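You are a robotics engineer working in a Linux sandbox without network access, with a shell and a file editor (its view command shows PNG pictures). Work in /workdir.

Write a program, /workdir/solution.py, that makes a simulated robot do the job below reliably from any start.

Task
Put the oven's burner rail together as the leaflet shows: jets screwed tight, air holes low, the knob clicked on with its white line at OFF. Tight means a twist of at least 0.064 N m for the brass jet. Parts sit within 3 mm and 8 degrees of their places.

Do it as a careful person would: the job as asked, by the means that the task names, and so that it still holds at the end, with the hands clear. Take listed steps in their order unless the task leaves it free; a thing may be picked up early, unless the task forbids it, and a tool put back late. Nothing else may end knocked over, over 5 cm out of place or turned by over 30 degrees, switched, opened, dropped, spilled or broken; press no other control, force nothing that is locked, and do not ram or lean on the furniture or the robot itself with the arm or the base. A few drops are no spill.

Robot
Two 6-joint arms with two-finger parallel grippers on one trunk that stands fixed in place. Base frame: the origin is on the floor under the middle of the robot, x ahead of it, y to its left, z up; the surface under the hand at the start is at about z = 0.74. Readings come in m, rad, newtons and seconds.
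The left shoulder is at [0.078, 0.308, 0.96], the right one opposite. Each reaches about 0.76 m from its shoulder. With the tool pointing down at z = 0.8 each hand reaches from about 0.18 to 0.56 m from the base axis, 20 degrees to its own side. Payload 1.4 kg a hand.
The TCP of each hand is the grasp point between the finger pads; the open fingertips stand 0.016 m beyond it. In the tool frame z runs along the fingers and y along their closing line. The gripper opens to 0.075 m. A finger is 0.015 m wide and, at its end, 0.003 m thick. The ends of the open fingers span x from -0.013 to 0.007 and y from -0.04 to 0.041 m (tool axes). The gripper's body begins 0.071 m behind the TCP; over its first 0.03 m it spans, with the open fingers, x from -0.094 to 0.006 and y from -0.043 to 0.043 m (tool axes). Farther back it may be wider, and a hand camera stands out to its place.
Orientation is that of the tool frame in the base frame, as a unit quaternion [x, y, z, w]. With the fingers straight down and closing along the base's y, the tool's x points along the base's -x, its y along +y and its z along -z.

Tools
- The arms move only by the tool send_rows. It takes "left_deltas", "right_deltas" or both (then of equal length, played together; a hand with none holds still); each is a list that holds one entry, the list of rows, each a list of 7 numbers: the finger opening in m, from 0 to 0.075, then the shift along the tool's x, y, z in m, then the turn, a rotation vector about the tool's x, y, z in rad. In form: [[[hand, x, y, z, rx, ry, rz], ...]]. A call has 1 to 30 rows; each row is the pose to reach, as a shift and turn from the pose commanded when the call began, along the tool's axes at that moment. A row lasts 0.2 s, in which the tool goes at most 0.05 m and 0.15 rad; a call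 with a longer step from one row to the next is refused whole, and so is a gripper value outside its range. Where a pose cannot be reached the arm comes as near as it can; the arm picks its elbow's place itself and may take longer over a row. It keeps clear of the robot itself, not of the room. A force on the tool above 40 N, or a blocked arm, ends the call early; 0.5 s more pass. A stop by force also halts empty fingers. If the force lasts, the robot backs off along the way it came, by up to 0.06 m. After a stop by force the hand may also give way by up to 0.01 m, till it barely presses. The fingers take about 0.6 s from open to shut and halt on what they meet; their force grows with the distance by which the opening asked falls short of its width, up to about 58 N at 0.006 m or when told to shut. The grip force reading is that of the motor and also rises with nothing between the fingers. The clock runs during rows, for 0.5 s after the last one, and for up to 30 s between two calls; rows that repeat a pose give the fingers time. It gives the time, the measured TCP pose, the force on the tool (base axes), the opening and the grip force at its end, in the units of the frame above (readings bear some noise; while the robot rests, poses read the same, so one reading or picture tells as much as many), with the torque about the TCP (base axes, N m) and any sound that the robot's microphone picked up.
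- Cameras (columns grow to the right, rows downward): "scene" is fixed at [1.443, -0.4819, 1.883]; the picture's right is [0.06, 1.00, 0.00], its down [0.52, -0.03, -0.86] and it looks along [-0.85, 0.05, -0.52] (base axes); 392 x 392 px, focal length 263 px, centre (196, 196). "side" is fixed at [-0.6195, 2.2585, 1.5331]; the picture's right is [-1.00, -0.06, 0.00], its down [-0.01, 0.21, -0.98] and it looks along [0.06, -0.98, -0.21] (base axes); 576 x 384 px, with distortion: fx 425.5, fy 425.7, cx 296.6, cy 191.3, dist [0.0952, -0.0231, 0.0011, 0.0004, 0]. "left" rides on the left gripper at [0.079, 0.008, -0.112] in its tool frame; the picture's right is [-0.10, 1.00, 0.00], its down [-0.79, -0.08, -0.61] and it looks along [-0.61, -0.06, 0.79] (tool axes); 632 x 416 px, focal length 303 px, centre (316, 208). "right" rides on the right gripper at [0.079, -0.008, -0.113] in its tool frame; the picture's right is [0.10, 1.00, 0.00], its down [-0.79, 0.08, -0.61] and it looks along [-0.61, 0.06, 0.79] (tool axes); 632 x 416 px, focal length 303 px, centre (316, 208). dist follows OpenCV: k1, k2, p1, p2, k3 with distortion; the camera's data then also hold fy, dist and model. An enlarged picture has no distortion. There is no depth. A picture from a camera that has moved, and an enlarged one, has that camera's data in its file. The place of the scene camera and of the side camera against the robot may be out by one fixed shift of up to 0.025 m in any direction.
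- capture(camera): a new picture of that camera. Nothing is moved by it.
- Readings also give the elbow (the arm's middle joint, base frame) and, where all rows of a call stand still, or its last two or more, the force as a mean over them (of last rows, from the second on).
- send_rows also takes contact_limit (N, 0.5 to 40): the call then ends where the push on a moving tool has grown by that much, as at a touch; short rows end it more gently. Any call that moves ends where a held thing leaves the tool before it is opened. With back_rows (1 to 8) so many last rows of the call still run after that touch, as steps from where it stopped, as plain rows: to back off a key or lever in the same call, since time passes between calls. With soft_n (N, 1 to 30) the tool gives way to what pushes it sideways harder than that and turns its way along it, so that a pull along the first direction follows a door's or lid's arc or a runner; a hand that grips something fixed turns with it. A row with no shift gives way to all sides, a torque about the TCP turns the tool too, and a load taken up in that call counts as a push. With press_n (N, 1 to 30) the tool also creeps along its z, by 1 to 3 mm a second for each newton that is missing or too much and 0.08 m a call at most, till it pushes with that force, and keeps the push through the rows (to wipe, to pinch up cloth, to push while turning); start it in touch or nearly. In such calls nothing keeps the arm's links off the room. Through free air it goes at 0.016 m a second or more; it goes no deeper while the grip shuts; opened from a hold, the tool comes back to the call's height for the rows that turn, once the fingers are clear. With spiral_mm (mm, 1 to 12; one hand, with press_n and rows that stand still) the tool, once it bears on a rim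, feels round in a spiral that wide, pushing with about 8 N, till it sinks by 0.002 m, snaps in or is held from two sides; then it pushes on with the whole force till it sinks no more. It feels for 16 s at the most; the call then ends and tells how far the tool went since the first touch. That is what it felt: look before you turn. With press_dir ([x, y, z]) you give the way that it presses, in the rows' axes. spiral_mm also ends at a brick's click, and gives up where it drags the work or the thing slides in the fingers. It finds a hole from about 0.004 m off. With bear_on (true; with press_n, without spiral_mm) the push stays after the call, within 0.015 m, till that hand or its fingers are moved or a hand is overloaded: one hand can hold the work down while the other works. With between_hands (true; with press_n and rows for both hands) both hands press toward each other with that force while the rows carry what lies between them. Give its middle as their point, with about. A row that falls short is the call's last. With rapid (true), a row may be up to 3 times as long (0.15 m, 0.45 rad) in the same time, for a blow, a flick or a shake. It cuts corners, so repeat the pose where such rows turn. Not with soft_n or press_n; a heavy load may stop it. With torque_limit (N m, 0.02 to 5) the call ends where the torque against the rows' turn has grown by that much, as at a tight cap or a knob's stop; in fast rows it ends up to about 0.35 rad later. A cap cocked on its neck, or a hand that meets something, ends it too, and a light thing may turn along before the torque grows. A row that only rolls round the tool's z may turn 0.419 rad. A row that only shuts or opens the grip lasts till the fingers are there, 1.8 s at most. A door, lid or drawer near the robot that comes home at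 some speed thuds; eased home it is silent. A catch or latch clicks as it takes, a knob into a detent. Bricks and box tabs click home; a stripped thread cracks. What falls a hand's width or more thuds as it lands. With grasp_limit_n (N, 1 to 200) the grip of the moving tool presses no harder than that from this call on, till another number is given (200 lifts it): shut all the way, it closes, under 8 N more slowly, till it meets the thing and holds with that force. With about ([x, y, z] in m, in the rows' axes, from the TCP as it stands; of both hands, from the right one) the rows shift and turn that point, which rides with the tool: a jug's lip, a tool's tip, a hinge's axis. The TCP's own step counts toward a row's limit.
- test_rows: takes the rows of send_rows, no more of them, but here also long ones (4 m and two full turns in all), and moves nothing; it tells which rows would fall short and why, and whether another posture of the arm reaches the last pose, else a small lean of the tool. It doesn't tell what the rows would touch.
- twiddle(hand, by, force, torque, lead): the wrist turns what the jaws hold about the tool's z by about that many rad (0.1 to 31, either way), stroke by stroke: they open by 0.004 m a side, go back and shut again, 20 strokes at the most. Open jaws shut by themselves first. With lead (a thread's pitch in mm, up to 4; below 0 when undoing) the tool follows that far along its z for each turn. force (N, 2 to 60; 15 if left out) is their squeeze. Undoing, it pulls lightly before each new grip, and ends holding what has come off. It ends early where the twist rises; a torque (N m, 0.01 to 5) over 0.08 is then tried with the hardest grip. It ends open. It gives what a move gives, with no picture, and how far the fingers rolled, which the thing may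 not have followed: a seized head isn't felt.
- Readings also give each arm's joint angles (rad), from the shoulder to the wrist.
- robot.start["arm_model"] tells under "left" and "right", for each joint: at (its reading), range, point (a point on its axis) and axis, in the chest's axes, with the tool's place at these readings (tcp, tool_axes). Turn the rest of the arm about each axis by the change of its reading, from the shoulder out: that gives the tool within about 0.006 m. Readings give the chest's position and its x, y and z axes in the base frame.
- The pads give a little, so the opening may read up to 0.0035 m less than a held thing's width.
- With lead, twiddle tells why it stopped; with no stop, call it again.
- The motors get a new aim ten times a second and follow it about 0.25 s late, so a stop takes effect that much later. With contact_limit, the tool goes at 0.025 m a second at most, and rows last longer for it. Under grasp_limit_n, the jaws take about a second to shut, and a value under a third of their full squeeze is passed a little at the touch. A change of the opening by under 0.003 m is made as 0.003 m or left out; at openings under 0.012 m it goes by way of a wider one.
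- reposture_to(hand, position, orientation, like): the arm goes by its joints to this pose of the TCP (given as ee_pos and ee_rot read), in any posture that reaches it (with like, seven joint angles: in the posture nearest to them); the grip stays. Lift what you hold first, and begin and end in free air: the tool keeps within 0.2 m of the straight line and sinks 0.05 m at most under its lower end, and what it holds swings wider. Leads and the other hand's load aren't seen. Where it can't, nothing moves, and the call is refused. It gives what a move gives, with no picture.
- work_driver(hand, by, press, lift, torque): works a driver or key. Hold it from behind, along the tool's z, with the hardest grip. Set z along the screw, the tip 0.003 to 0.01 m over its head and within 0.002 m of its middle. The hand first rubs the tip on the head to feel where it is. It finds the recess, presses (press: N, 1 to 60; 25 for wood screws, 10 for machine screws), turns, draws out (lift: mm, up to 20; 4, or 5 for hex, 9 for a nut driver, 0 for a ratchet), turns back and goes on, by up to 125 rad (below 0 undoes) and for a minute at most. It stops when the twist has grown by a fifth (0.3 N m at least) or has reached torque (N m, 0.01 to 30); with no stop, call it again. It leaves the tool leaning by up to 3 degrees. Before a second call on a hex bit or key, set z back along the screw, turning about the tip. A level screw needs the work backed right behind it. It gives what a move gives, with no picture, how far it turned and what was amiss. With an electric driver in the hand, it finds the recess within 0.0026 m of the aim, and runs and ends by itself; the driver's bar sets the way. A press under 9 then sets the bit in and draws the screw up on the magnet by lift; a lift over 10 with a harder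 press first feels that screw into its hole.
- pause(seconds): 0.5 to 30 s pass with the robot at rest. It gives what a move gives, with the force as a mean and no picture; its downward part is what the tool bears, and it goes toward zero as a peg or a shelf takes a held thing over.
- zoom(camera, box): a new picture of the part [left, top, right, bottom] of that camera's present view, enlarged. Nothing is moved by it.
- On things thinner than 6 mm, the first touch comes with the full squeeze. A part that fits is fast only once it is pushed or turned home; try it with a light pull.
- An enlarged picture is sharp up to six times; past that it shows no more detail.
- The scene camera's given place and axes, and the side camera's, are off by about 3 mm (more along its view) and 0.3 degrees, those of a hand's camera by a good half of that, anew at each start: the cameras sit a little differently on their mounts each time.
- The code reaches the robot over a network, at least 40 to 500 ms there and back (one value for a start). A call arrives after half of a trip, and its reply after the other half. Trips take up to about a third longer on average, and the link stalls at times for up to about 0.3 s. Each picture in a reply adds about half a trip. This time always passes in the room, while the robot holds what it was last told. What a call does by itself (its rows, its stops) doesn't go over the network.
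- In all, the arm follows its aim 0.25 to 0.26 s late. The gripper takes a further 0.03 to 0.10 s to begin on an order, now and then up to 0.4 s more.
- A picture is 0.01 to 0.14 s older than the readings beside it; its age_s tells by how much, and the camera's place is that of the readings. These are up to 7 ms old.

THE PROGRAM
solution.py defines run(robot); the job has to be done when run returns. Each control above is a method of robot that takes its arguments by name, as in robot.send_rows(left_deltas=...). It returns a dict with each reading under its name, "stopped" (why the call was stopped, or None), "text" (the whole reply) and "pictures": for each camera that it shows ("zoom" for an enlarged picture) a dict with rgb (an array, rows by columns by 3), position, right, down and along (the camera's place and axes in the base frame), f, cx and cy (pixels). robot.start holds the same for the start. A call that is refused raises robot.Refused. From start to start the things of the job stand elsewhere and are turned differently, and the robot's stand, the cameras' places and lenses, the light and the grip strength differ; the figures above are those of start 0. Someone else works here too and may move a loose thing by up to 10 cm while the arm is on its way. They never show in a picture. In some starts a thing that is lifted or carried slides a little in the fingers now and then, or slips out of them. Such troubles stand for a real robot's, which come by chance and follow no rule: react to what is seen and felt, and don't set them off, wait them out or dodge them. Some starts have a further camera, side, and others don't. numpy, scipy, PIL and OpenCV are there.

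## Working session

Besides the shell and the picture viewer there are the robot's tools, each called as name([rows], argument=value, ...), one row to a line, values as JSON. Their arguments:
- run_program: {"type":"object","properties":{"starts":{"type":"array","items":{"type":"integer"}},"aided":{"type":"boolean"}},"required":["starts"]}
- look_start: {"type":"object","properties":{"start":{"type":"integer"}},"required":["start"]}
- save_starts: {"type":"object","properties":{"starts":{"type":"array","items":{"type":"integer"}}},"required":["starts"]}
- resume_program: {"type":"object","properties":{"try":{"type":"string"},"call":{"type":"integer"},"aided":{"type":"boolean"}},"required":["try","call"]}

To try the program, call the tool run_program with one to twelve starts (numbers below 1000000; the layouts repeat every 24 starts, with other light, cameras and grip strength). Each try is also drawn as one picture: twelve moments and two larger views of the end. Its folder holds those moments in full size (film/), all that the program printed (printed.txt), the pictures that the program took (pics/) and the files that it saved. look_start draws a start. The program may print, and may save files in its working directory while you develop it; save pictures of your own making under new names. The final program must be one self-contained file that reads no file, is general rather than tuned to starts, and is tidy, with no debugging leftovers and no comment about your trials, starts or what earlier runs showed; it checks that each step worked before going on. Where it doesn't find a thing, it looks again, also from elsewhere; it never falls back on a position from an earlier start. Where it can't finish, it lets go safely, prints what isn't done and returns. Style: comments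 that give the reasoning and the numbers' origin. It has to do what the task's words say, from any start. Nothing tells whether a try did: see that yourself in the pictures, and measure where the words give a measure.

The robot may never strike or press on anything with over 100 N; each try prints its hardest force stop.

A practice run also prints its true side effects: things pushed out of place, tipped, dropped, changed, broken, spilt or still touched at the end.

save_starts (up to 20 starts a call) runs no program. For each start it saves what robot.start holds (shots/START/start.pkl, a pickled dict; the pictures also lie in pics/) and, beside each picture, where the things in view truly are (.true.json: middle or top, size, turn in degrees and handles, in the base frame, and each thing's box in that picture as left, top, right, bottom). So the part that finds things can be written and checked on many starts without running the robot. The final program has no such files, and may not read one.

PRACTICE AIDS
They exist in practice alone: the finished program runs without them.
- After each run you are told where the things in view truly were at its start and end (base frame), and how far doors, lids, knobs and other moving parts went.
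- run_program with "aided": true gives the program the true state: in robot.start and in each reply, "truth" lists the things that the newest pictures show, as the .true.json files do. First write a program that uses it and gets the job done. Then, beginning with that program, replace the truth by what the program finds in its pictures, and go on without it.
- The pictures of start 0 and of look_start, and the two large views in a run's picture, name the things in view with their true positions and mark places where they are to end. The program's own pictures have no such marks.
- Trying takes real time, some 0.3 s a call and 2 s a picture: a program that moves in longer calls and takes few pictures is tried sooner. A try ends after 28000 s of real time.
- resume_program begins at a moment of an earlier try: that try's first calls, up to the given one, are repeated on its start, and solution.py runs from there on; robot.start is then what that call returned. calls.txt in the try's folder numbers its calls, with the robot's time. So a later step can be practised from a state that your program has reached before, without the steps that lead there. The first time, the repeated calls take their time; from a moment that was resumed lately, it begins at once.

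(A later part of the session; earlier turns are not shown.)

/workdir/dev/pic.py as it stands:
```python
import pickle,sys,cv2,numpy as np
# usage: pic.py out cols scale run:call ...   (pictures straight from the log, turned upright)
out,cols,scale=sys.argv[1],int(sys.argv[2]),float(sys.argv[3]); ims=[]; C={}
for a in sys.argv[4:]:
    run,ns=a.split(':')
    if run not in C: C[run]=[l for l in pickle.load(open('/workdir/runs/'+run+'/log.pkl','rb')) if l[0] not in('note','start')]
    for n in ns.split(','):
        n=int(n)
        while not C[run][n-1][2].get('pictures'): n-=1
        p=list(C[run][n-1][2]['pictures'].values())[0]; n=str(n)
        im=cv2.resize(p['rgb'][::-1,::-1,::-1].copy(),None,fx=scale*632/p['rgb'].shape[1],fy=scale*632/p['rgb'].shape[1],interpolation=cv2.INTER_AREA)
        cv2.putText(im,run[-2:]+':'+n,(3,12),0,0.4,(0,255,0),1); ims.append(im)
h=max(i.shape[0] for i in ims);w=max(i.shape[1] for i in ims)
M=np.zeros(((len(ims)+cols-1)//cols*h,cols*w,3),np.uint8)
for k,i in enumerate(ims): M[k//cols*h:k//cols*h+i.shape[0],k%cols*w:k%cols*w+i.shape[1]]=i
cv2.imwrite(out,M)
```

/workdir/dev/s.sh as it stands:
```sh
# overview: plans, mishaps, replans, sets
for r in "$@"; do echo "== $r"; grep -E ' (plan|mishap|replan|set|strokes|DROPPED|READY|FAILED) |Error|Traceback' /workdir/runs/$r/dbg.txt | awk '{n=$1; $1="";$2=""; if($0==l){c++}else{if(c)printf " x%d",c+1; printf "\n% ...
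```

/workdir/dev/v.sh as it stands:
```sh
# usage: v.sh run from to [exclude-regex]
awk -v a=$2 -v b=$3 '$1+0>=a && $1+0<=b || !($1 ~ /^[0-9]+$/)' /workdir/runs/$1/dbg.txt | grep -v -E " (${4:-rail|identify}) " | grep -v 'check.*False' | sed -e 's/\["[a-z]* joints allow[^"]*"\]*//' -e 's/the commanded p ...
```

run_program(starts=[108,147,148,150,151,153,154,155,157,159,160,164], aided=true)

```text
start 108: the program ran to its end; ended at 1916 s after 691 calls; force stops 0; side effects: none; picture: runs/040_start108/film.png
truly, at the start (base frame, m): burner rail middle [0.491, 0.23, 0.763], turned -94.0 degrees; long mixer tube middle [0.401, 0.489, 0.777], turned -141.0 degrees; large burner head middle [0.509, -0.154, 0.753], turned 4.0 degrees; short mixer tube middle [0.33, 0.151, 0.765], turned 77.0 degrees; small burner head middle [0.385, -0.095, 0.753], turned 31.0 degrees; long mixer tube middle [0.297, 0.396, 0.777], turned 50.0 degrees; large burner head middle [0.311, -0.008, 0.753], turned -93.0 degrees; brass jet middle [0.303, 0.33, 0.749], turned 110.0 degrees; brass jet middle [0.347, 0.095, 0.749], turned 89.0 degrees; brass jet middle [0.346, 0.208, 0.749], turned -151.0 degrees; gas knob middle [0.273, 0.117, 0.753], turned 12.0 degrees; leaflet middle [0.718, 0.149, 0.873], turned -91.0 degrees
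truly, at the end (base frame, m): burner rail middle [0.491, 0.23, 0.763], turned -94.0 degrees; long mixer tube middle [0.527, 0.312, 0.815], turned -174.0 degrees; large burner head middle [0.516, 0.142, 0.854], turned 29.0 degrees; short mixer tube middle [0.52, 0.227, 0.803], turned 88.0 degrees; small burner head middle [0.52, 0.227, 0.829], turned 72.0 degrees; long mixer tube middle [0.515, 0.142, 0.815], turned 107.0 degrees; large burner head middle [0.526, 0.312, 0.854], turned 53.0 degrees; brass jet middle [0.527, 0.312, 0.789], turned 57.0 degrees; gas knob middle [0.452, 0.19, 0.783], turned -93.0 degrees; grill bar middle [0.365, 0.605, 0.75], turned -90.0 degrees; grill bar middle [0.365, 0.655, 0.75], turned -90.0 degrees; grill bar middle [0.365, 0.705, 0.75], turned -90.0 degrees; grease cup middle [0.35, 0.8, 0.758], turned -90.0 degrees; coal grate middle [0.561, 0.605, 0.751], turned -90.0 degrees
The burner rail is put together.
mem 402 mishaps 0 wall 3047 cpu 245

start 147: the program ran to its end; ended at 1926 s after 711 calls; force stops 0; side effects: none; picture: runs/040_start147/film.png
truly, at the start (base frame, m): burner rail middle [0.49, 0.123, 0.763], turned -91.0 degrees; long mixer tube middle [0.375, 0.266, 0.777], turned 24.0 degrees; large burner head middle [0.273, -0.064, 0.753], turned -46.0 degrees; short mixer tube middle [0.289, 0.305, 0.765], turned 70.0 degrees; small burner head middle [0.372, 0.171, 0.753], turned -41.0 degrees; long mixer tube middle [0.493, 0.31, 0.777], turned 11.0 degrees; large burner head middle [0.335, -0.164, 0.753], turned -58.0 degrees; brass jet middle [0.292, 0.223, 0.749], turned -121.0 degrees; brass jet middle [0.309, 0.058, 0.749], turned 127.0 degrees; brass jet middle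 [0.274, 0.169, 0.749], turned 150.0 degrees; gas knob middle [0.381, 0.071, 0.753], turned -152.0 degrees; leaflet middle [0.683, 0.209, 0.873], turned -94.0 degrees
truly, at the end (base frame, m): burner rail middle [0.49, 0.123, 0.763], turned -91.0 degrees; long mixer tube middle [0.522, 0.207, 0.815], turned 23.0 degrees; large burner head middle [0.517, 0.038, 0.854], turned 74.0 degrees; short mixer tube middle [0.519, 0.123, 0.803], turned 142.0 degrees; small burner head middle [0.52, 0.123, 0.829], turned -73.0 degrees; long mixer tube middle [0.518, 0.037, 0.815], turned -18.0 degrees; large burner head middle [0.523, 0.207, 0.854], turned 16.0 degrees; brass jet middle [0.522, 0.207, 0.789], turned 1.0 degrees; brass jet middle [0.518, 0.037, 0.789], turned 58.0 degrees; gas knob middle [0.453, 0.081, 0.783], turned -91.0 degrees; grill bar middle [0.365, 0.555, 0.75], turned -90.0 degrees; grill bar middle [0.365, 0.605, 0.75], turned -90.0 degrees; grill bar middle [0.365, 0.655, 0.75], turned -90.0 degrees; grease cup middle [0.35, 0.75, 0.758], turned -90.0 degrees; coal grate middle [0.561, 0.555, 0.751], turned -90.0 degrees; grease gutter middle [0.285, 0.85, 0.748], turned -90.0 degrees
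The burner rail is put together.
mem 398 mishaps 0 wall 3442 cpu 361

start 148: the program ran to its end; ended at 1975 s after 744 calls; force stops 0; side effects: none; picture: runs/040_start148/film.png
truly, at the start (base frame, m): burner rail middle [0.553, 0.229, 0.763], turned -92.0 degrees; long mixer tube middle [0.4, 0.33, 0.777], turned -70.0 degrees; large burner head middle [0.46, -0.073, 0.753], turned -77.0 degrees; short mixer tube middle [0.458, 0.404, 0.765], turned -165.0 degrees; small burner head middle [0.361, 0.035, 0.753], turned 176.0 degrees; long mixer tube middle [0.383, 0.444, 0.777], turned -75.0 degrees; large burner head middle [0.596, 0.022, 0.753], turned 64.0 degrees; brass jet middle [0.444, 0.305, 0.749], turned -96.0 degrees; brass jet middle [0.36, 0.237, 0.749], turned -67.0 degrees; brass jet middle [0.453, 0.208, 0.749], turned 3.0 degrees; gas knob middle [0.374, 0.13, 0.753], turned -98.0 degrees
truly, at the end (base frame, m): burner rail middle [0.553, 0.229, 0.763], turned -92.0 degrees; long mixer tube middle [0.586, 0.312, 0.815], turned -30.0 degrees; large burner head middle [0.586, 0.313, 0.854], turned -80.0 degrees; short mixer tube middle [0.582, 0.228, 0.803], turned -153.0 degrees; small burner head middle [0.582, 0.228, 0.829], turned -172.0 degrees; long mixer tube middle [0.579, 0.143, 0.815], turned -94.0 degrees; large burner head middle [0.579, 0.143, 0.854], turned 76.0 degrees; gas knob middle [0.515, 0.187, 0.783], turned -91.0 degrees; grill bar middle [0.415, 0.655, 0.75], turned -90.0 degrees; grill bar middle [0.415, 0.705, 0.75], turned -90.0 degrees; grill bar middle [0.415, 0.755, 0.75], turned -90.0 degrees; grease cup middle [0.4, 0.85, 0.758], turned -90.0 degrees
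The burner rail is put together.
mem 407 mishaps 1 wall 3277 cpu 291

start 150: the program ran to its end; ended at 2082 s after 736 calls; force stops 0; side effects: none; picture: runs/040_start150/film.png
truly, at the start (base frame, m): burner rail middle [0.553, 0.085, 0.763], turned -91.0 degrees; long mixer tube middle [0.524, 0.318, 0.777], turned 119.0 degrees; large burner head middle [0.38, 0.235, 0.753], turned -130.0 degrees; short mixer tube middle [0.395, 0.139, 0.765], turned -15.0 degrees; small burner head middle [0.592, -0.161, 0.753], turned -30.0 degrees; long mixer tube middle [0.409, 0.375, 0.777], turned 156.0 degrees; large burner head middle [0.454, -0.129, 0.753], turned 150.0 degrees; brass jet middle [0.378, 0.04, 0.749], turned -166.0 degrees; brass jet middle [0.433, -0.027, 0.749], turned -152.0 degrees; brass jet middle [0.351, -0.005, 0.749], turned -97.0 degrees; gas knob middle [0.329, -0.149, 0.753], turned 129.0 degrees; grill bar middle [0.415, 0.505, 0.75], turned -90.0 degrees; grill bar middle [0.415, 0.555, 0.75], turned -90.0 degrees; grill bar middle [0.415, 0.605, 0.75], turned -90.0 degrees; grease cup middle [0.4, 0.7, 0.758], turned -90.0 degrees; coal grate middle [0.611, 0.505, 0.751], turned -90.0 degrees
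truly, at the end (base frame, m): burner rail middle [0.553, 0.085, 0.763], turned -91.0 degrees; long mixer tube middle [0.58, -0.001, 0.815], turned 89.0 degrees; large burner head middle [0.585, 0.168, 0.854], turned -41.0 degrees; short mixer tube middle [0.582, 0.084, 0.803], turned -17.0 degrees; small burner head middle [0.581, 0.083, 0.829], turned -17.0 degrees; long mixer tube middle [0.585, 0.169, 0.815], turned 168.0 degrees; large burner head middle [0.58, -0.002, 0.854], turned 150.0 degrees; brass jet middle [0.581, -0.001, 0.789], turned 174.0 degrees; brass jet middle [0.585, 0.169, 0.789], turned -159.0 degrees; brass jet middle [0.583, 0.084, 0.789], turned -122.0 degrees; gas knob middle [0.516, 0.043, 0.783], turned -91.0 degrees; grill bar middle [0.415, 0.505, 0.75], turned -90.0 degrees; grill bar middle [0.415, 0.555, 0.75], turned -90.0 degrees; coal grate middle [0.611, 0.505, 0.751], turned -90.0 degrees
The burner rail is put together.
mem 395 mishaps 2 wall 3281 cpu 247

start 151: the program ran to its end; ended at 2011 s after 704 calls; force stops 0; side effects: none; picture: runs/040_start151/film.png
truly, at the start (base frame, m): burner rail middle [0.625, 0.267, 0.763], turned -91.0 degrees; long mixer tube middle [0.501, 0.278, 0.777], turned 152.0 degrees; large burner head middle [0.594, -0.018, 0.753], turned 87.0 degrees; short mixer tube middle [0.396, 0.47, 0.765], turned -46.0 degrees; small burner head middle [0.407, -0.011, 0.753], turned 119.0 degrees; long mixer tube middle [0.399, 0.24, 0.777], turned 11.0 degrees; large burner head middle [0.474, 0.097, 0.753], turned 18.0 degrees; brass jet middle [0.49, 0.497, 0.749], turned -119.0 degrees; brass jet middle [0.444, 0.401, 0.749], turned -122.0 degrees; brass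 jet middle [0.503, 0.18, 0.749], turned -59.0 degrees; gas knob middle [0.385, 0.099, 0.753], turned -92.0 degrees
truly, at the end (base frame, m): burner rail middle [0.625, 0.267, 0.763], turned -91.0 degrees; long mixer tube middle [0.655, 0.351, 0.815], turned 165.0 degrees; large burner head middle [0.654, 0.181, 0.854], turned 132.0 degrees; short mixer tube middle [0.654, 0.266, 0.803], turned -75.0 degrees; small burner head middle [0.654, 0.265, 0.829], turned 104.0 degrees; long mixer tube middle [0.653, 0.182, 0.815], turned -56.0 degrees; large burner head middle [0.655, 0.351, 0.854], turned 101.0 degrees; gas knob middle [0.588, 0.225, 0.783], turned -90.0 degrees; grill bar middle [0.465, 0.655, 0.75], turned -90.0 degrees; grill bar middle [0.465, 0.705, 0.75], turned -90.0 degrees; grill bar middle [0.465, 0.755, 0.75], turned -90.0 degrees
truly, parts that move: mailer tuck flap turns from 90 (shut) to 0 (open) degrees: -0 at the start, -0 to -0 on the way, -0 at the end
The burner rail is put together.
mem 398 mishaps 2 wall 3278 cpu 221

start 153: the program ran to its end; ended at 1583 s after 358 calls; force stops 0; side effects: none; picture: runs/040_start153/film.png
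truly, at the start (base frame, m): burner rail middle [0.465, 0.111, 0.763], turned -67.0 degrees; long mixer tube middle [0.424, 0.383, 0.777], turned -174.0 degrees; large burner head middle [0.296, -0.139, 0.753], turned 109.0 degrees; short mixer tube middle [0.318, 0.283, 0.765], turned 14.0 degrees; small burner head middle [0.34, -0.237, 0.753], turned 52.0 degrees; long mixer tube middle [0.543, 0.336, 0.777], turned -19.0 degrees; large burner head middle [0.433, -0.23, 0.753], turned -16.0 degrees; brass jet middle [0.297, 0.21, 0.749], turned 66.0 degrees; brass jet middle [0.297, -0.018, 0.749], turned -121.0 degrees; brass jet middle [0.314, 0.121, 0.749], turned 124.0 degrees; gas knob middle [0.367, -0.091, 0.753], turned 6.0 degrees; grill bar middle [0.365, 0.505, 0.75], turned -90.0 degrees; grill bar middle [0.365, 0.555, 0.75], turned -90.0 degrees; grill bar middle [0.365, 0.605, 0.75], turned -90.0 degrees; grease cup middle [0.35, 0.7, 0.758], turned -90.0 degrees; coal grate middle [0.561, 0.505, 0.751], turned -90.0 degrees
truly, at the end (base frame, m): burner rail middle [0.465, 0.111, 0.763], turned -67.0 degrees; long mixer tube middle [0.424, 0.383, 0.777], turned -174.0 degrees; large burner head middle [0.296, -0.139, 0.753], turned 109.0 degrees; short mixer tube middle [0.318, 0.283, 0.765], turned 14.0 degrees; small burner head middle [0.34, -0.237, 0.753], turned 52.0 degrees; long mixer tube middle [0.543, 0.336, 0.777], turned -19.0 degrees; large burner head middle [0.433, -0.23, 0.753], turned -16.0 degrees; brass jet middle [0.296, 0.206, 0.749], turned 167.0 degrees; brass jet middle [0.297, -0.018, 0.749], turned -121.0 degrees; brass jet middle [0.314, 0.121, 0.749], turned 124.0 degrees; gas knob middle [0.367, -0.091,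 0.753], turned 6.0 degrees; grill bar middle [0.365, 0.505, 0.75], turned -90.0 degrees; grill bar middle [0.365, 0.555, 0.75], turned -90.0 degrees; grill bar middle [0.365, 0.605, 0.75], turned -90.0 degrees; grease cup middle [0.35, 0.7, 0.758], turned -90.0 degrees; grease gutter middle [0.285, 0.8, 0.748], turned -90.0 degrees
Stopped: no way was found. Not done: first jet, middle jet, last jet, first mixer tube, middle mixer tube, last mixer tube, first burner head, middle burner head, last burner head, knob.
mem 416 mishaps 2 wall 3197 cpu 1234

start 154: the program ran to its end; ended at 1827 s after 664 calls; force stops 0; side effects: none; picture: runs/040_start154/film.png
truly, at the start (base frame, m): burner rail middle [0.53, 0.13, 0.763], turned -90.0 degrees; long mixer tube middle [0.319, 0.34, 0.777], turned -18.0 degrees; large burner head middle [0.356, -0.1, 0.753], turned 54.0 degrees; short mixer tube middle [0.376, 0.349, 0.765], turned 109.0 degrees; small burner head middle [0.353, 0.154, 0.753], turned 132.0 degrees; long mixer tube middle [0.629, 0.135, 0.777], turned 60.0 degrees; large burner head middle [0.424, -0.202, 0.753], turned -108.0 degrees; brass jet middle [0.422, 0.266, 0.749], turned -119.0 degrees; brass jet middle [0.424, 0.218, 0.749], turned -157.0 degrees; brass jet middle [0.419, 0.144, 0.749], turned -92.0 degrees; gas knob middle [0.392, 0.069, 0.753], turned 165.0 degrees; grill bar middle [0.415, 0.555, 0.75], turned -90.0 degrees; grill bar middle [0.415, 0.605, 0.75], turned -90.0 degrees; grill bar middle [0.415, 0.655, 0.75], turned -90.0 degrees; grease cup middle [0.4, 0.75, 0.758], turned -90.0 degrees; coal grate middle [0.611, 0.555, 0.751], turned -90.0 degrees
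truly, at the end (base frame, m): burner rail middle [0.53, 0.13, 0.763], turned -90.0 degrees; long mixer tube middle [0.56, 0.215, 0.815], turned -139.0 degrees; large burner head middle [0.56, 0.215, 0.854], turned 114.0 degrees; short mixer tube middle [0.559, 0.13, 0.803], turned 88.0 degrees; small burner head middle [0.56, 0.13, 0.829], turned 118.0 degrees; long mixer tube middle [0.559, 0.045, 0.815], turned 44.0 degrees; large burner head middle [0.56, 0.045, 0.854], turned -78.0 degrees; brass jet middle [0.56, 0.215, 0.789], turned 32.0 degrees; gas knob middle [0.494, 0.087, 0.783], turned -90.0 degrees; grill bar middle [0.415, 0.555, 0.75], turned -90.0 degrees; grill bar middle [0.415, 0.605, 0.75], turned -90.0 degrees; grill bar middle [0.415, 0.655, 0.75], turned -90.0 degrees; grease cup middle [0.4, 0.75, 0.758], turned -90.0 degrees; grease gutter middle [0.335, 0.85, 0.748], turned -90.0 degrees; coal grate middle [0.611, 0.555, 0.751], turned -90.0 degrees
truly, parts that move: mailer tuck flap turns from 90 (shut) to 0 (open) degrees: -0 at the start, -0 to -0 on the way, -0 at the end
The burner rail is put together.
mem 405 mishaps 0 wall 2967 cpu 204

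start 155: the program ran to its end; ended at 2130 s after 823 calls; force stops 0; side effects: none; picture: runs/040_start155/film.png
truly, at the start (base frame, m): burner rail middle [0.429, 0.154, 0.763], turned -88.0 degrees; long mixer tube middle [0.29, 0.354, 0.777], turned 4.0 degrees; large burner head middle [0.258, 0.023, 0.753], turned 173.0 degrees; short mixer tube middle [0.279, 0.194, 0.765], turned -139.0 degrees; small burner head middle [0.275, -0.088, 0.753], turned -24.0 degrees; long mixer tube middle [0.535, 0.191, 0.777], turned -39.0 degrees; large burner head middle [0.416, -0.074, 0.753], turned -104.0 degrees; brass jet middle [0.292, 0.411, 0.749], turned 71.0 degrees; brass jet middle [0.285, 0.301, 0.749], turned 137.0 degrees; brass jet middle [0.278, 0.146, 0.749], turned -69.0 degrees; gas knob middle [0.308, 0.094, 0.753], turned -80.0 degrees; leaflet middle [0.667, 0.202, 0.873], turned -90.0 degrees
truly, at the end (base frame, m): burner rail middle [0.429, 0.154, 0.763], turned -88.0 degrees; long mixer tube middle [0.457, 0.24, 0.815], turned 35.0 degrees; large burner head middle [0.258, 0.023, 0.753], turned 173.0 degrees; short mixer tube middle [0.459, 0.154, 0.803], turned 150.0 degrees; small burner head middle [0.275, -0.088, 0.753], turned -24.0 degrees; long mixer tube middle [0.339, 0.387, 0.753], turned -75.0 degrees; large burner head middle [0.416, -0.074, 0.753], turned -104.0 degrees; brass jet middle [0.456, 0.239, 0.789], turned 80.0 degrees; brass jet middle [0.459, 0.154, 0.789], turned -10.0 degrees; brass jet middle [0.462, 0.069, 0.789], turned 32.0 degrees; gas knob middle [0.308, 0.094, 0.753], turned -80.0 degrees; grill bar middle [0.315, 0.605, 0.75], turned -90.0 degrees; grill bar middle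 [0.315, 0.655, 0.75], turned -90.0 degrees; grill bar middle [0.315, 0.705, 0.75], turned -90.0 degrees; grease cup middle [0.3, 0.8, 0.758], turned -90.0 degrees; coal grate middle [0.511, 0.605, 0.751], turned -90.0 degrees
truly, parts that move: mailer tuck flap turns from 90 (shut) to 0 (open) degrees: -0 at the start, -0 to -0 on the way, -0 at the end
Stopped: no hand can get at the long mixer tube. Not done: last mixer tube, first burner head, middle burner head, last burner head, knob.
mem 428 mishaps 12 wall 3286 cpu 419

start 157: the program ran to its end; ended at 1838 s after 755 calls; force stops 0; side effects: none; picture: runs/040_start157/film.png
truly, at the start (base frame, m): burner rail middle [0.561, 0.132, 0.763], turned -85.0 degrees; long mixer tube middle [0.514, 0.392, 0.777], turned -172.0 degrees; large burner head middle [0.498, -0.112, 0.753], turned 1.0 degrees; short mixer tube middle [0.36, 0.267, 0.765], turned 45.0 degrees; small burner head middle [0.386, 0.078, 0.753], turned -116.0 degrees; long mixer tube middle [0.375, 0.458, 0.777], turned -14.0 degrees; large burner head middle [0.414, -0.053, 0.753], turned -10.0 degrees; brass jet middle [0.406, 0.328, 0.749], turned -1.0 degrees; brass jet middle [0.325, 0.209, 0.749], turned 58.0 degrees; brass jet middle [0.42, 0.238, 0.749], turned -169.0 degrees; gas knob middle [0.353, 0.141, 0.753], turned -176.0 degrees; leaflet middle [0.759, 0.18, 0.873], turned -90.0 degrees
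truly, at the end (base frame, m): burner rail middle [0.561, 0.132, 0.763], turned -85.0 degrees; long mixer tube middle [0.598, 0.051, 0.815], turned 145.0 degrees; large burner head middle [0.598, 0.051, 0.854], turned 20.0 degrees; short mixer tube middle [0.59, 0.135, 0.803], turned 9.0 degrees; small burner head middle [0.589, 0.135, 0.829], turned -52.0 degrees; long mixer tube middle [0.583, 0.219, 0.815], turned -10.0 degrees; large burner head middle [0.584, 0.219, 0.854], turned -20.0 degrees; gas knob middle [0.529, 0.086, 0.783], turned -84.0 degrees; grill bar middle [0.415, 0.605, 0.75], turned -90.0 degrees; grill bar middle [0.415, 0.655, 0.75], turned -90.0 degrees; grill bar middle [0.415, 0.705, 0.75], turned -90.0 degrees; grease cup middle [0.4, 0.8, 0.758], turned -90.0 degrees
The burner rail is put together.
mem 413 mishaps 1 wall 3266 cpu 314

start 159: the program ran to its end; ended at 2368 s after 894 calls; force stops 0; side effects: none; picture: runs/040_start159/film.png
truly, at the start (base frame, m): burner rail middle [0.562, 0.027, 0.763], turned -84.0 degrees; long mixer tube middle [0.307, 0.118, 0.777], turned 69.0 degrees; large burner head middle [0.431, -0.128, 0.753], turned -15.0 degrees; short mixer tube middle [0.452, 0.406, 0.765], turned -29.0 degrees; small burner head middle [0.593, -0.198, 0.753], turned 78.0 degrees; long mixer tube middle [0.354, 0.263, 0.777], turned -16.0 degrees; large burner head middle [0.351, -0.003, 0.753], turned -143.0 degrees; brass jet middle [0.506, 0.261, 0.749], turned 56.0 degrees; brass jet middle [0.424, 0.073, 0.749], turned 89.0 degrees; gas knob middle [0.342, -0.108, 0.753], turned -37.0 degrees; grill bar middle [0.415, 0.505, 0.75], turned -90.0 degrees
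truly, at the end (base frame, m): burner rail middle [0.562, 0.027, 0.763], turned -84.0 degrees; long mixer tube middle [0.6, -0.055, 0.815], turned -48.0 degrees; large burner head middle [0.582, 0.114, 0.854], turned 17.0 degrees; short mixer tube middle [0.591, 0.029, 0.803], turned -67.0 degrees; small burner head middle [0.591, 0.029, 0.829], turned 83.0 degrees; long mixer tube middle [0.583, 0.114, 0.815], turned 35.0 degrees; large burner head middle [0.601, -0.055, 0.854], turned 132.0 degrees; brass jet middle [0.6, -0.055, 0.789], turned -115.0 degrees; gas knob middle [0.53, -0.02, 0.783], turned -84.0 degrees; grill bar middle [0.415, 0.505, 0.75], turned -90.0 degrees; grill bar middle [0.415, 0.555, 0.75], turned -90.0 degrees; grill bar middle [0.415, 0.605, 0.75], turned -90.0 degrees; grease cup middle [0.4, 0.7, 0.758], turned -90.0 degrees; grease gutter middle [0.335, 0.8, 0.748], turned -90.0 degrees; coal grate middle [0.611, 0.505, 0.751], turned -90.0 degrees
The burner rail is put together.
mem 400 mishaps 3 wall 3885 cpu 304

start 160: the program ran to its end; ended at 3441 s after 1477 calls; force stops 0; side effects: none; picture: runs/040_start160/film.png
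truly, at the start (base frame, m): burner rail middle [0.598, 0.145, 0.763], turned -91.0 degrees; long mixer tube middle [0.536, 0.427, 0.777], turned -12.0 degrees; large burner head middle [0.423, -0.071, 0.753], turned 120.0 degrees; short mixer tube middle [0.481, 0.379, 0.765], turned 78.0 degrees; small burner head middle [0.486, 0.287, 0.753], turned -84.0 degrees; long mixer tube middle [0.598, 0.354, 0.777], turned 175.0 degrees; large burner head middle [0.633, -0.064, 0.753], turned 96.0 degrees; brass jet middle [0.44, 0.459, 0.749], turned 66.0 degrees; brass jet middle [0.471, 0.214, 0.749], turned 18.0 degrees; brass jet middle [0.406, 0.246, 0.749], turned 179.0 degrees; gas knob middle [0.427, 0.066, 0.753], turned -156.0 degrees
truly, at the end (base frame, m): burner rail middle [0.598, 0.145, 0.763], turned -91.0 degrees; long mixer tube middle [0.629, 0.23, 0.815], turned -32.0 degrees; large burner head middle [0.628, 0.23, 0.854], turned 136.0 degrees; short mixer tube middle [0.5, 0.429, 0.753], turned 178.0 degrees; small burner head middle [0.628, 0.142, 0.801], turned 129.0 degrees; long mixer tube middle [0.627, 0.059, 0.815], turned 103.0 degrees; large burner head middle [0.633, -0.064, 0.753], turned 96.0 degrees; brass jet middle [0.626, 0.059, 0.789], turned -153.0 degrees; brass jet middle [0.628, 0.144, 0.789], turned 153.0 degrees; gas knob middle [0.427, 0.066, 0.753], turned -156.0 degrees; grill bar middle [0.465, 0.605, 0.75], turned -90.0 degrees; grill bar middle [0.465, 0.655, 0.75], turned -90.0 degrees; grill bar middle [0.465, 0.705, 0.75], turned -90.0 degrees; grease cup middle [0.45, 0.8, 0.758], turned -90.0 degrees
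Stopped: the middle burner head doesn't sit right. Not done: middle burner head, last burner head, knob.
mem 399 mishaps 16 wall 5581 cpu 543

start 164: the program ran to its end; ended at 1721 s after 662 calls; force stops 0; side effects: none; picture: runs/040_start164/film.png
truly, at the start (base frame, m): burner rail middle [0.544, 0.191, 0.763], turned -100.0 degrees; long mixer tube middle [0.311, 0.154, 0.777], turned 64.0 degrees; large burner head middle [0.383, 0.078, 0.753], turned -161.0 degrees; short mixer tube middle [0.344, 0.309, 0.765], turned -25.0 degrees; small burner head middle [0.325, -0.07, 0.753], turned 80.0 degrees; long mixer tube middle [0.527, 0.453, 0.777], turned 28.0 degrees; large burner head middle [0.463, -0.026, 0.753], turned -131.0 degrees; brass jet middle [0.409, 0.361, 0.749], turned -82.0 degrees; brass jet middle [0.475, 0.374, 0.749], turned -120.0 degrees; brass jet middle [0.428, 0.218, 0.749], turned 78.0 degrees; gas knob middle [0.402, 0.164, 0.753], turned 159.0 degrees; leaflet middle [0.764, 0.151, 0.873], turned -91.0 degrees
truly, at the end (base frame, m): burner rail middle [0.544, 0.191, 0.763], turned -100.0 degrees; long mixer tube middle [0.557, 0.101, 0.815], turned 131.0 degrees; large burner head middle [0.558, 0.101, 0.854], turned -127.0 degrees; short mixer tube middle [0.573, 0.185, 0.803], turned 8.0 degrees; small burner head middle [0.573, 0.185, 0.829], turned -128.0 degrees; long mixer tube middle [0.588, 0.269, 0.815], turned 1.0 degrees; large burner head middle [0.587, 0.268, 0.854], turned -60.0 degrees; brass jet middle [0.588, 0.269, 0.789], turned 126.0 degrees; gas knob middle [0.501, 0.155, 0.783], turned -99.0 degrees; grill bar middle [0.415, 0.655, 0.75], turned -90.0 degrees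; grill bar middle [0.415, 0.705, 0.75], turned -90.0 degrees; grill bar middle [0.415, 0.755, 0.75], turned -90.0 degrees; grease cup middle [0.4, 0.85, 0.758], turned -90.0 degrees
The burner rail is put together.
mem 399 mishaps 1 wall 2856 cpu 241
```

```bash
cd /workdir; T=45 sh dev/s.sh 040_start153 | cut -c1-110; W=150 sh dev/v.sh 040_start153 40 100 'rail|vote|identify' | head -40
```

```text
== 040_start153
137 plan L brje [288,207,760] az-102 t40 w18
143 replan [0. 0. 0.] [0. 0. 0.]
148 plan L brje [287,208,760] az-103 t40 w18
154 replan [0. 0. 0.] [0. 0. 0.]
158 plan L brje [290,206,760] az-103 t40 w18
164 replan [0. 0. 0.] [0. 0. 0.]
168 plan L brje [288,207,760] az-104 t40 w18
174 replan [0. 0. 0.] [0. 0. 0.]
178 plan L brje [289,207,760] az-104 t40 w18
184 replan [0. 0. 0.] [0. 0. 0.]
188 plan L brje [290,206,760] az-104 t40 w18
194 replan [0. 0. 0.] [0. 0. 0.]
198 plan L brje [289,206,760] az-104 t40 w18
204 replan [0. 0. 0.] [0. 0. 0.]
208 plan L brje [290,207,760] az-104 t40 w18
214 replan [0. 0. 0.] [0. 0. 0.]
218 plan L brje [288,207,760] az-102 t40 w18
224 replan [0. 0. 0.] [0. 0. 0.]
228 plan L brje [290,206,760] az-104 t40 w18
234 replan [0. 0. 0.] [0. 0. 0.]
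238 plan L brje [289,207,760] az-104 t40 w18
244 replan [0. 0. 0.] [0. 0. 0.]
248 plan L brje [290,207,760] az-104 t40 w18
254 replan [0. 0. 0.] [0. 0. 0.]
259 plan L brje [288,208,760] az-103 t40 w18
265 replan [0. 0. 0.] [0. 0. 0.]
269 plan L brje [289,207,760] az-104 t40 w18
275 replan [0. 0. 0.] [0. 0. 0.]
280 plan L brje [288,208,760] az-103 t40 w18
286 replan [0. 0. 0.] [0. 0. 0.]
290 plan L brje [288,207,760] az-104 t40 w18
296 replan [0. 0. 0.] [0. 0. 0.]
300 plan L brje [290,207,760] az-104 t40 w18
306 replan [0. 0. 0.] [0. 0. 0.]
310 plan L brje [290,206,760] az-104 t40 w18
316 replan [0. 0. 0.] [0. 0. 0.]
320 plan L brje [289,207,760] az-104 t40 w18
326 replan [0. 0. 0.] [0. 0. 0.]
330 plan L brje [290,206,760] az-103 t40 w18
336 replan [0. 0. 0.] [0. 0. 0.]
340 plan L brje [290,207,760] az-104 t40 w18
346 replan [0. 0. 0.] [0. 0. 0.]
350 plan L brje [290,207,760] az-103 t40 w18
356 replan [0. 0. 0.] [0. 0. 0.]
356 mishap no way was found
57 57s plan left brje [294.2,209.5,760.6] az-114 t35 w18
63 107s settle [-1.9,0.1,-0.5] w0.05 op36
64 107s check brje 0.67 n115 [286.5,203.8,749.4] el0 (True,) true[297.0,210.0,749.0] y66 t90
66 114s settle [-0.8,0.1,-0.3] w0.05 op36
67 115s grip 16.8 36.3
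68 116s set [393.0,308.1,761.7] az135 t-38 el90
70 119s mishap stopped in row 1 (left hand): the held thing left the tool; 
76 128s plan left brje [289.4,206.8,760.3] az-104 t40 w18
81 173s settle [-0.5,0.5,-0.5] w0.43 op36
82 173s check brje 0.46 n39 [279.2,204.0,745.2] el-1 (True,) true[296.0,206.0,749.0] y167 t90
82 173s replan [0. 0. 0.] [0. 0. 0.]
86 180s plan left brje [287.6,207.7,760.3] az-102 t40 w18
91 225s settle [0.2,0.6,0.4] w0.24 op36
92 225s check brje 0.47 n37 [273.4,203.6,746.7] el1 (True,) true[296.0,206.0,749.0] y167 t90
92 225s replan [0. 0. 0.] [0. 0. 0.]
96 232s plan left brje [289.3,206.8,760.3] az-104 t40 w18
```

```bash
cd /workdir; W=150 sh dev/v.sh 040_start153 70 92 'vote' | head -40; python3 dev/pic.py /tmp/a.png 3 0.7 040_start153:76,79,82,86,89,92
```

```text
70 119s mishap stopped in row 1 (left hand): the held thing left the tool; 
75 128s rail 0.75 n188
76 128s identify brje 0.67 n66 [287.9,200.8,745.7] el-0  true[296.0,206.0,749.0] y167 t90
76 128s plan left brje [289.4,206.8,760.3] az-104 t40 w18
79 166s rail 0.73 n185
81 173s settle [-0.5,0.5,-0.5] w0.43 op36
82 173s check brje 0.46 n39 [279.2,204.0,745.2] el-1 (True,) true[296.0,206.0,749.0] y167 t90
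82 173s replan [0. 0. 0.] [0. 0. 0.]
85 180s rail 0.76 n190
86 180s identify brje 0.66 n68 [286.3,201.7,748.3] el0  true[296.0,206.0,749.0] y167 t90
86 180s plan left brje [287.6,207.7,760.3] az-102 t40 w18
89 217s rail 0.70 n194
91 225s settle [0.2,0.6,0.4] w0.24 op36
92 225s check brje 0.47 n37 [273.4,203.6,746.7] el1 (True,) true[296.0,206.0,749.0] y167 t90
92 225s replan [0. 0. 0.] [0. 0. 0.]
```

View /tmp/a.png

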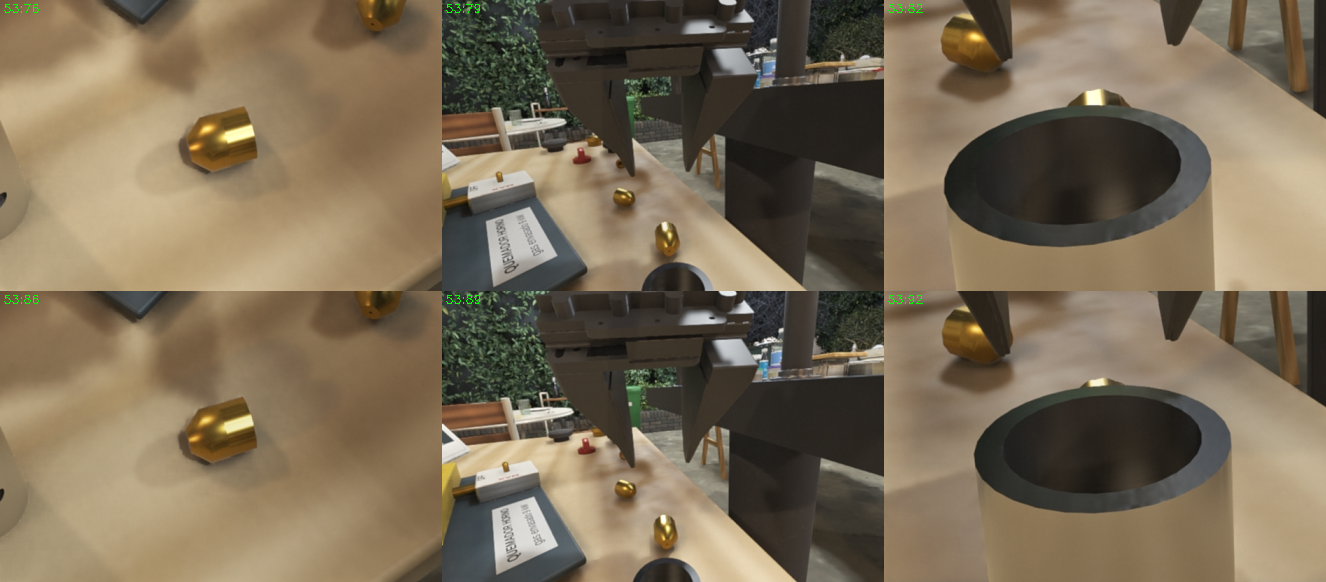

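```bash
cd /workdir; T=34 sh dev/s.sh 040_start155 | cut -c1-130;  T=75 sh dev/s.sh 040_start160 | cut -c1-110
```

```text
== 040_start155
520 replan [-0. 0. -0.] [-0. -0. 0.]
520 plan L lomitu [425,199,799] az-89 t10 w25
526 replan [ 0. 0. -0.] [-0. -0. 0.]
526 mishap no hand can get at the long mixer tube
535 plan L lomitu [454,148,845] az15 t20 w25
541 replan [0. 0. 0.] [0. 0. 0.]
546 plan L lomitu [447,181,808] az92 t20 w25
567 plan L lomitu [447,185,808] az91 t20 w25
582 plan L lomitu [524,235,762] az29 t20 w25
595 plan L lomitu [530,229,764] az48 t-0 w25
607 set [340,379,770] az15 t10 el0
616 plan L lomitu [347,385,760] az14 t-32 w25
627 mishap stopped in row 3 (L hand): the held thing left the tool; the commanded pose is now the me
633 plan L lomitu [500,503,761] az-1 t10 w25
645 plan L lomitu [484,508,772] az-1 t20 w25
656 mishap the fingers didn't close on the long mixer tube as planned
657 plan L lomitu [484,507,769] az-1 t35 w25
669 plan L lomitu [487,505,776] az-1 t35 w25
680 mishap the fingers didn't close on the long mixer tube as planned
681 plan L lomitu [516,506,766] az-1 t10 w25
693 plan L lomitu [483,505,774] az-1 t45 w25
704 mishap the fingers didn't close on the long mixer tube as planned
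705 plan L lomitu [512,506,762] az-1 t10 w25
712 mishap no hand can get at the long mixer tube x4
742 plan L lomitu [455,543,760] az89 t28 w25
746 replan [0. 0. 0.] [0. 0. 0.]
750 plan L lomitu [563,509,761] az-91 t-10 w25
758 plan L lomitu [492,501,775] az-2 t52 w25
770 plan L lomitu [512,520,770] az-1 t52 w25
777 replan [0. 0. 0.] [0. 0. 0.]
788 plan L lomitu [470,511,759] az-1 t45 w25
800 plan L lomitu [481,507,772] az-1 t52 w25
806 replan [0. 0. 0.] [0. 0. 0.]
814 mishap no hand can get at the long mixer tube
== 040_start160

40 plan L brje [399,241,760] az-1 t35 w18
51 set [400,251,761] az-90 t-38 el90
60 plan L brje [398,253,763] az-0 t28 w18
90 strokes L [625,216,801] az48 t35 .. [626,225,801] az-64 t35
157 plan L brje [470,206,760] az17 t20 w18
167 set [399,241,765] az-45 t20 el0
176 plan L brje [409,237,759] az-45 t-32 w18
186 set [393,211,761] az45 t45 el90
196 plan L brje [395,213,761] az30 t35 w18
230 strokes L [620,132,800] az40 t45 .. [623,143,800] az-72 t45
299 plan L brje [435,454,760] az67 t20 w18
309 set [438,457,761] az105 t20 el0
318 plan L brje [442,467,759] az106 t-32 w18
328 set [433,453,761] az45 t45 el90
337 plan L brje [433,455,760] az15 t40 w18
375 strokes L [616,48,800] az25 t45 .. [620,58,800] az-73 t45
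458 plan L lomitu [532,420,804] az15 t35 w25
490 plan L shmitu [475,373,784] az15 t35 w25
496 plan L shmitu [474,372,786] az15 t35 w25
508 mishap stopped in row 5 (L hand): the held thing left the tool; the commanded pose is now the me
520 plan L shmitu [589,344,785] az15 t45 w25
560 plan L lomitu [592,348,785] az-15 t45 w25
566 replan [0. 0. 0.] [0. 0. 0.]
572 mishap no hand can get at the long mixer tube
581 plan L lomitu [619,139,824] az-15 t45 w25
618 plan L labuhe [415,-65,762] az-75 t40 w56
650 plan L smbuhe [480,281,761] az-0 t45 w42
705 mishap the middle burner head didn't go on x2
805 mishap the middle burner head has slipped in the fingers
806 set [442,156,776] az-75 t0 el90
809 mishap stopped in row 14 (L hand): the held thing left the tool; the commanded pose is now the m
815 plan L smbuhe [459,155,765] az-15 t45 w42
825 set [432,215,766] az30 t45 el90
836 plan L smbuhe [434,216,764] az30 t45 w42
898 mishap the middle burner head didn't go on x2
981 mishap the middle burner head doesn't sit R
987 plan L smbuhe [620,134,812] az15 t45 w42
997 set [435,216,767] az30 t45 el90
1008 plan L smbuhe [435,220,765] az15 t40 w42
1056 mishap the middle burner head doesn't sit R
1062 plan L smbuhe [623,135,812] az15 t45 w42
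1127 mishap the middle burner head didn't go on x2
1187 set [436,221,769] az15 t40 el90
1198 plan L smbuhe [432,220,765] az15 t40 w42
1270 mishap the middle burner head doesn't sit R
1276 plan L smbuhe [616,137,810] az-0 t58 w42
1288 set [432,217,768] az30 t45 el90
1297 plan L smbuhe [431,221,766] az15 t40 w42
1369 mishap the middle burner head doesn't sit R
1375 plan L smbuhe [617,136,810] az-0 t58 w42
1387 set [435,216,770] az30 t45 el90
1389 mishap stopped in row 11 (L hand): the held thing left the tool; the commanded pose is now the m
1395 plan L smbuhe [499,133,760] az-15 t45 w42
1405 set [442,166,768] az75 t-38 el-0
1435 plan L smbuhe [451,156,768] az-99 t-32 w42
1475 mishap the middle burner head doesn't sit R
```

```bash
cd /workdir; W=150 sh dev/v.sh 040_start160 490 620 'rail|vote|settle' | awk '!($3=="identify" && $5<0.45)' | head -90
```

```text
490 1300s base 0.00 [0.0,0.0,0.0] [0.0,0.0,0.0]
490 1300s standing first mixer tube 0.77 [-0.2,-0.2,0.8] [-0.1,-0.6,-0.0] true[630.0,229.0,815.0] y-28 t0
490 1300s plan left shmitu [475.3,373.6,784.9] az15 t35 w25
493 1306s check shmitu 0.77 n170 [479.8,374.6,766.5] el90 (True,) true[481.0,379.0,765.0] y78 t0
496 1311s check shmitu 0.71 n171 [479.7,374.0,766.1] el89 (True,) true[481.0,379.0,765.0] y78 t0
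496 1311s plan left shmitu [474.6,372.5,786.8] az15 t35 w25
502 1323s check shmitu 0.76 n171 [479.1,374.0,765.7] el89 (True,) true[481.0,379.0,765.0] y78 t0
505 1330s grip 24.1 33.9
508 1334s mishap stopped in row 5 (left hand): the held thing left the tool; 
514 1341s identify shmitu 0.49 n88 [601.6,494.5,755.7] el5  true[500.0,429.0,753.0] y178 t90
515 1341s identify shmitu 0.50 n80 [631.7,344.6,769.5] el90  true[500.0,429.0,753.0] y178 t90
520 1348s identify shmitu 0.58 n105 [596.5,346.1,766.3] el90  true[500.0,429.0,753.0] y178 t90
520 1348s plan left shmitu [589.8,344.2,785.9] az15 t45 w25
526 1361s check shmitu 0.52 n124 [595.5,346.1,763.4] el90 (True,) true[500.0,429.0,753.0] y178 t90
529 1369s grip 24.1 34.8
533 1375s hold 0.82 change [-0.6,-0.8,-1.5] [-0.2,1.1,0.3] at [23.2,-1.8,35.5]
537 1381s hold 0.61 change [0.9,0.1,-1.3] [0.1,3.3,0.2] at [24.1,-1.7,34.2]
537 1381s base 0.63 [0.4,-0.3,-0.3] [0.0,0.1,-0.0]
541 1388s hold 0.58 change [-1.5,-0.1,2.3] [-0.2,-5.1,-0.2] at [22.5,-1.7,36.6]
541 1388s base 0.69 [0.3,-0.0,0.0] [0.1,0.2,-0.0]
548 1412s at [-1.0,0.7,0.7] [0.2,0.0,-0.1] F[-6.1,2.3,-2.1] T[0.0,-0.12,0.01] op23.9  
551 1414s hold 0.44 change [-8.9,-0.2,-8.0] [0.3,1.2,-0.2] at [13.7,-1.9,28.6]
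551 1414s base 0.38 [-0.2,-0.1,-0.2] [0.0,-0.0,0.0]
551 1414s seated middle mixer tube [0.4,-0.7,13.9]
552 1420s at [-0.0,0.3,11.7] [-0.1,-0.7,-0.3] F[-9.6,2.9,0.8] T[0.02,-0.12,0.02] op23.9  
555 1421s hold 0.54 change [8.3,0.1,9.0] [-0.1,-2.3,0.0] at [22.0,-1.9,37.6]
555 1421s base 0.00 [0.0,0.0,0.0] [0.0,0.0,0.0]
555 1421s seated middle mixer tube [0.8,-0.9,0.7]
560 1428s base 0.00 [0.0,0.0,0.0] [0.0,0.0,0.0]
560 1428s standing middle mixer tube 0.44 [0.1,-0.4,0.6] [-0.5,-1.1,0.0] true[500.0,429.0,753.0] y178 t90
560 1428s plan left lomitu [592.1,348.7,785.3] az-15 t45 w25
566 1441s check lomitu 0.17 n136 [581.3,332.7,773.2] el89 (True,) true[630.0,229.0,815.0] y-28 t0
566 1441s replan [0. 0. 0.] [0. 0. 0.]
571 1446s identify lomitu 0.78 n136 [627.9,220.9,814.9] el90  true[630.0,229.0,815.0] y-28 t0
572 1446s identify lomitu 0.52 n108 [675.7,258.0,753.3] el-0  true[630.0,229.0,815.0] y-28 t0
572 1446s mishap no hand can get at the long mixer tube
577 1454s identify lomitu 0.81 n131 [628.5,221.5,815.3] el90  true[630.0,229.0,815.0] y-28 t0
579 1454s identify lomitu 0.80 n83 [628.2,221.6,815.4] el90  true[630.0,229.0,815.0] y-28 t0
581 1454s identify lomitu 0.81 n107 [625.7,137.3,815.3] el90  true[629.0,144.0,815.0] y147 t0
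581 1454s plan left lomitu [619.0,139.1,824.4] az-15 t45 w25
587 1470s check lomitu 0.78 n115 [624.3,137.1,817.0] el90 (True,) true[629.0,144.0,815.0] y147 t0
594 1488s grip 23.9 35.2
598 1495s hold 0.73 change [0.2,-1.5,1.3] [-0.3,-0.6,0.2] at [29.6,-1.7,38.7]
602 1502s hold 0.79 change [0.3,-0.0,-0.7] [0.0,0.4,0.0] at [29.9,-1.8,38.0]
602 1502s base 0.72 [0.2,-0.3,-0.3] [0.1,0.1,-0.0]
606 1510s hold 0.81 change [-0.2,-0.0,0.2] [-0.0,-1.2,-0.1] at [29.7,-1.8,38.2]
606 1510s base 0.72 [0.3,-0.3,-0.2] [0.0,0.2,-0.0]
610 1525s at [-1.4,-0.0,1.3] [-0.1,-0.3,-0.4] F[-7.9,1.8,-2.8] T[0.03,-0.05,0.0] op23.9  
613 1526s hold 0.76 change [-0.2,0.1,0.3] [-0.1,-0.1,0.0] at [29.5,-1.8,38.6]
613 1526s base 0.00 [0.0,0.0,0.0] [0.0,0.0,0.0]
613 1526s seated last mixer tube [0.3,0.6,2.2]
618 1534s base 0.00 [0.0,0.0,0.0] [0.0,0.0,0.0]
618 1534s standing last mixer tube 0.84 [0.3,0.4,0.1] [-0.1,-0.3,0.0] true[627.0,59.0,815.0] y103 t0
618 1534s plan left labuhe [415.2,-65.0,762.8] az-75 t40 w56
```

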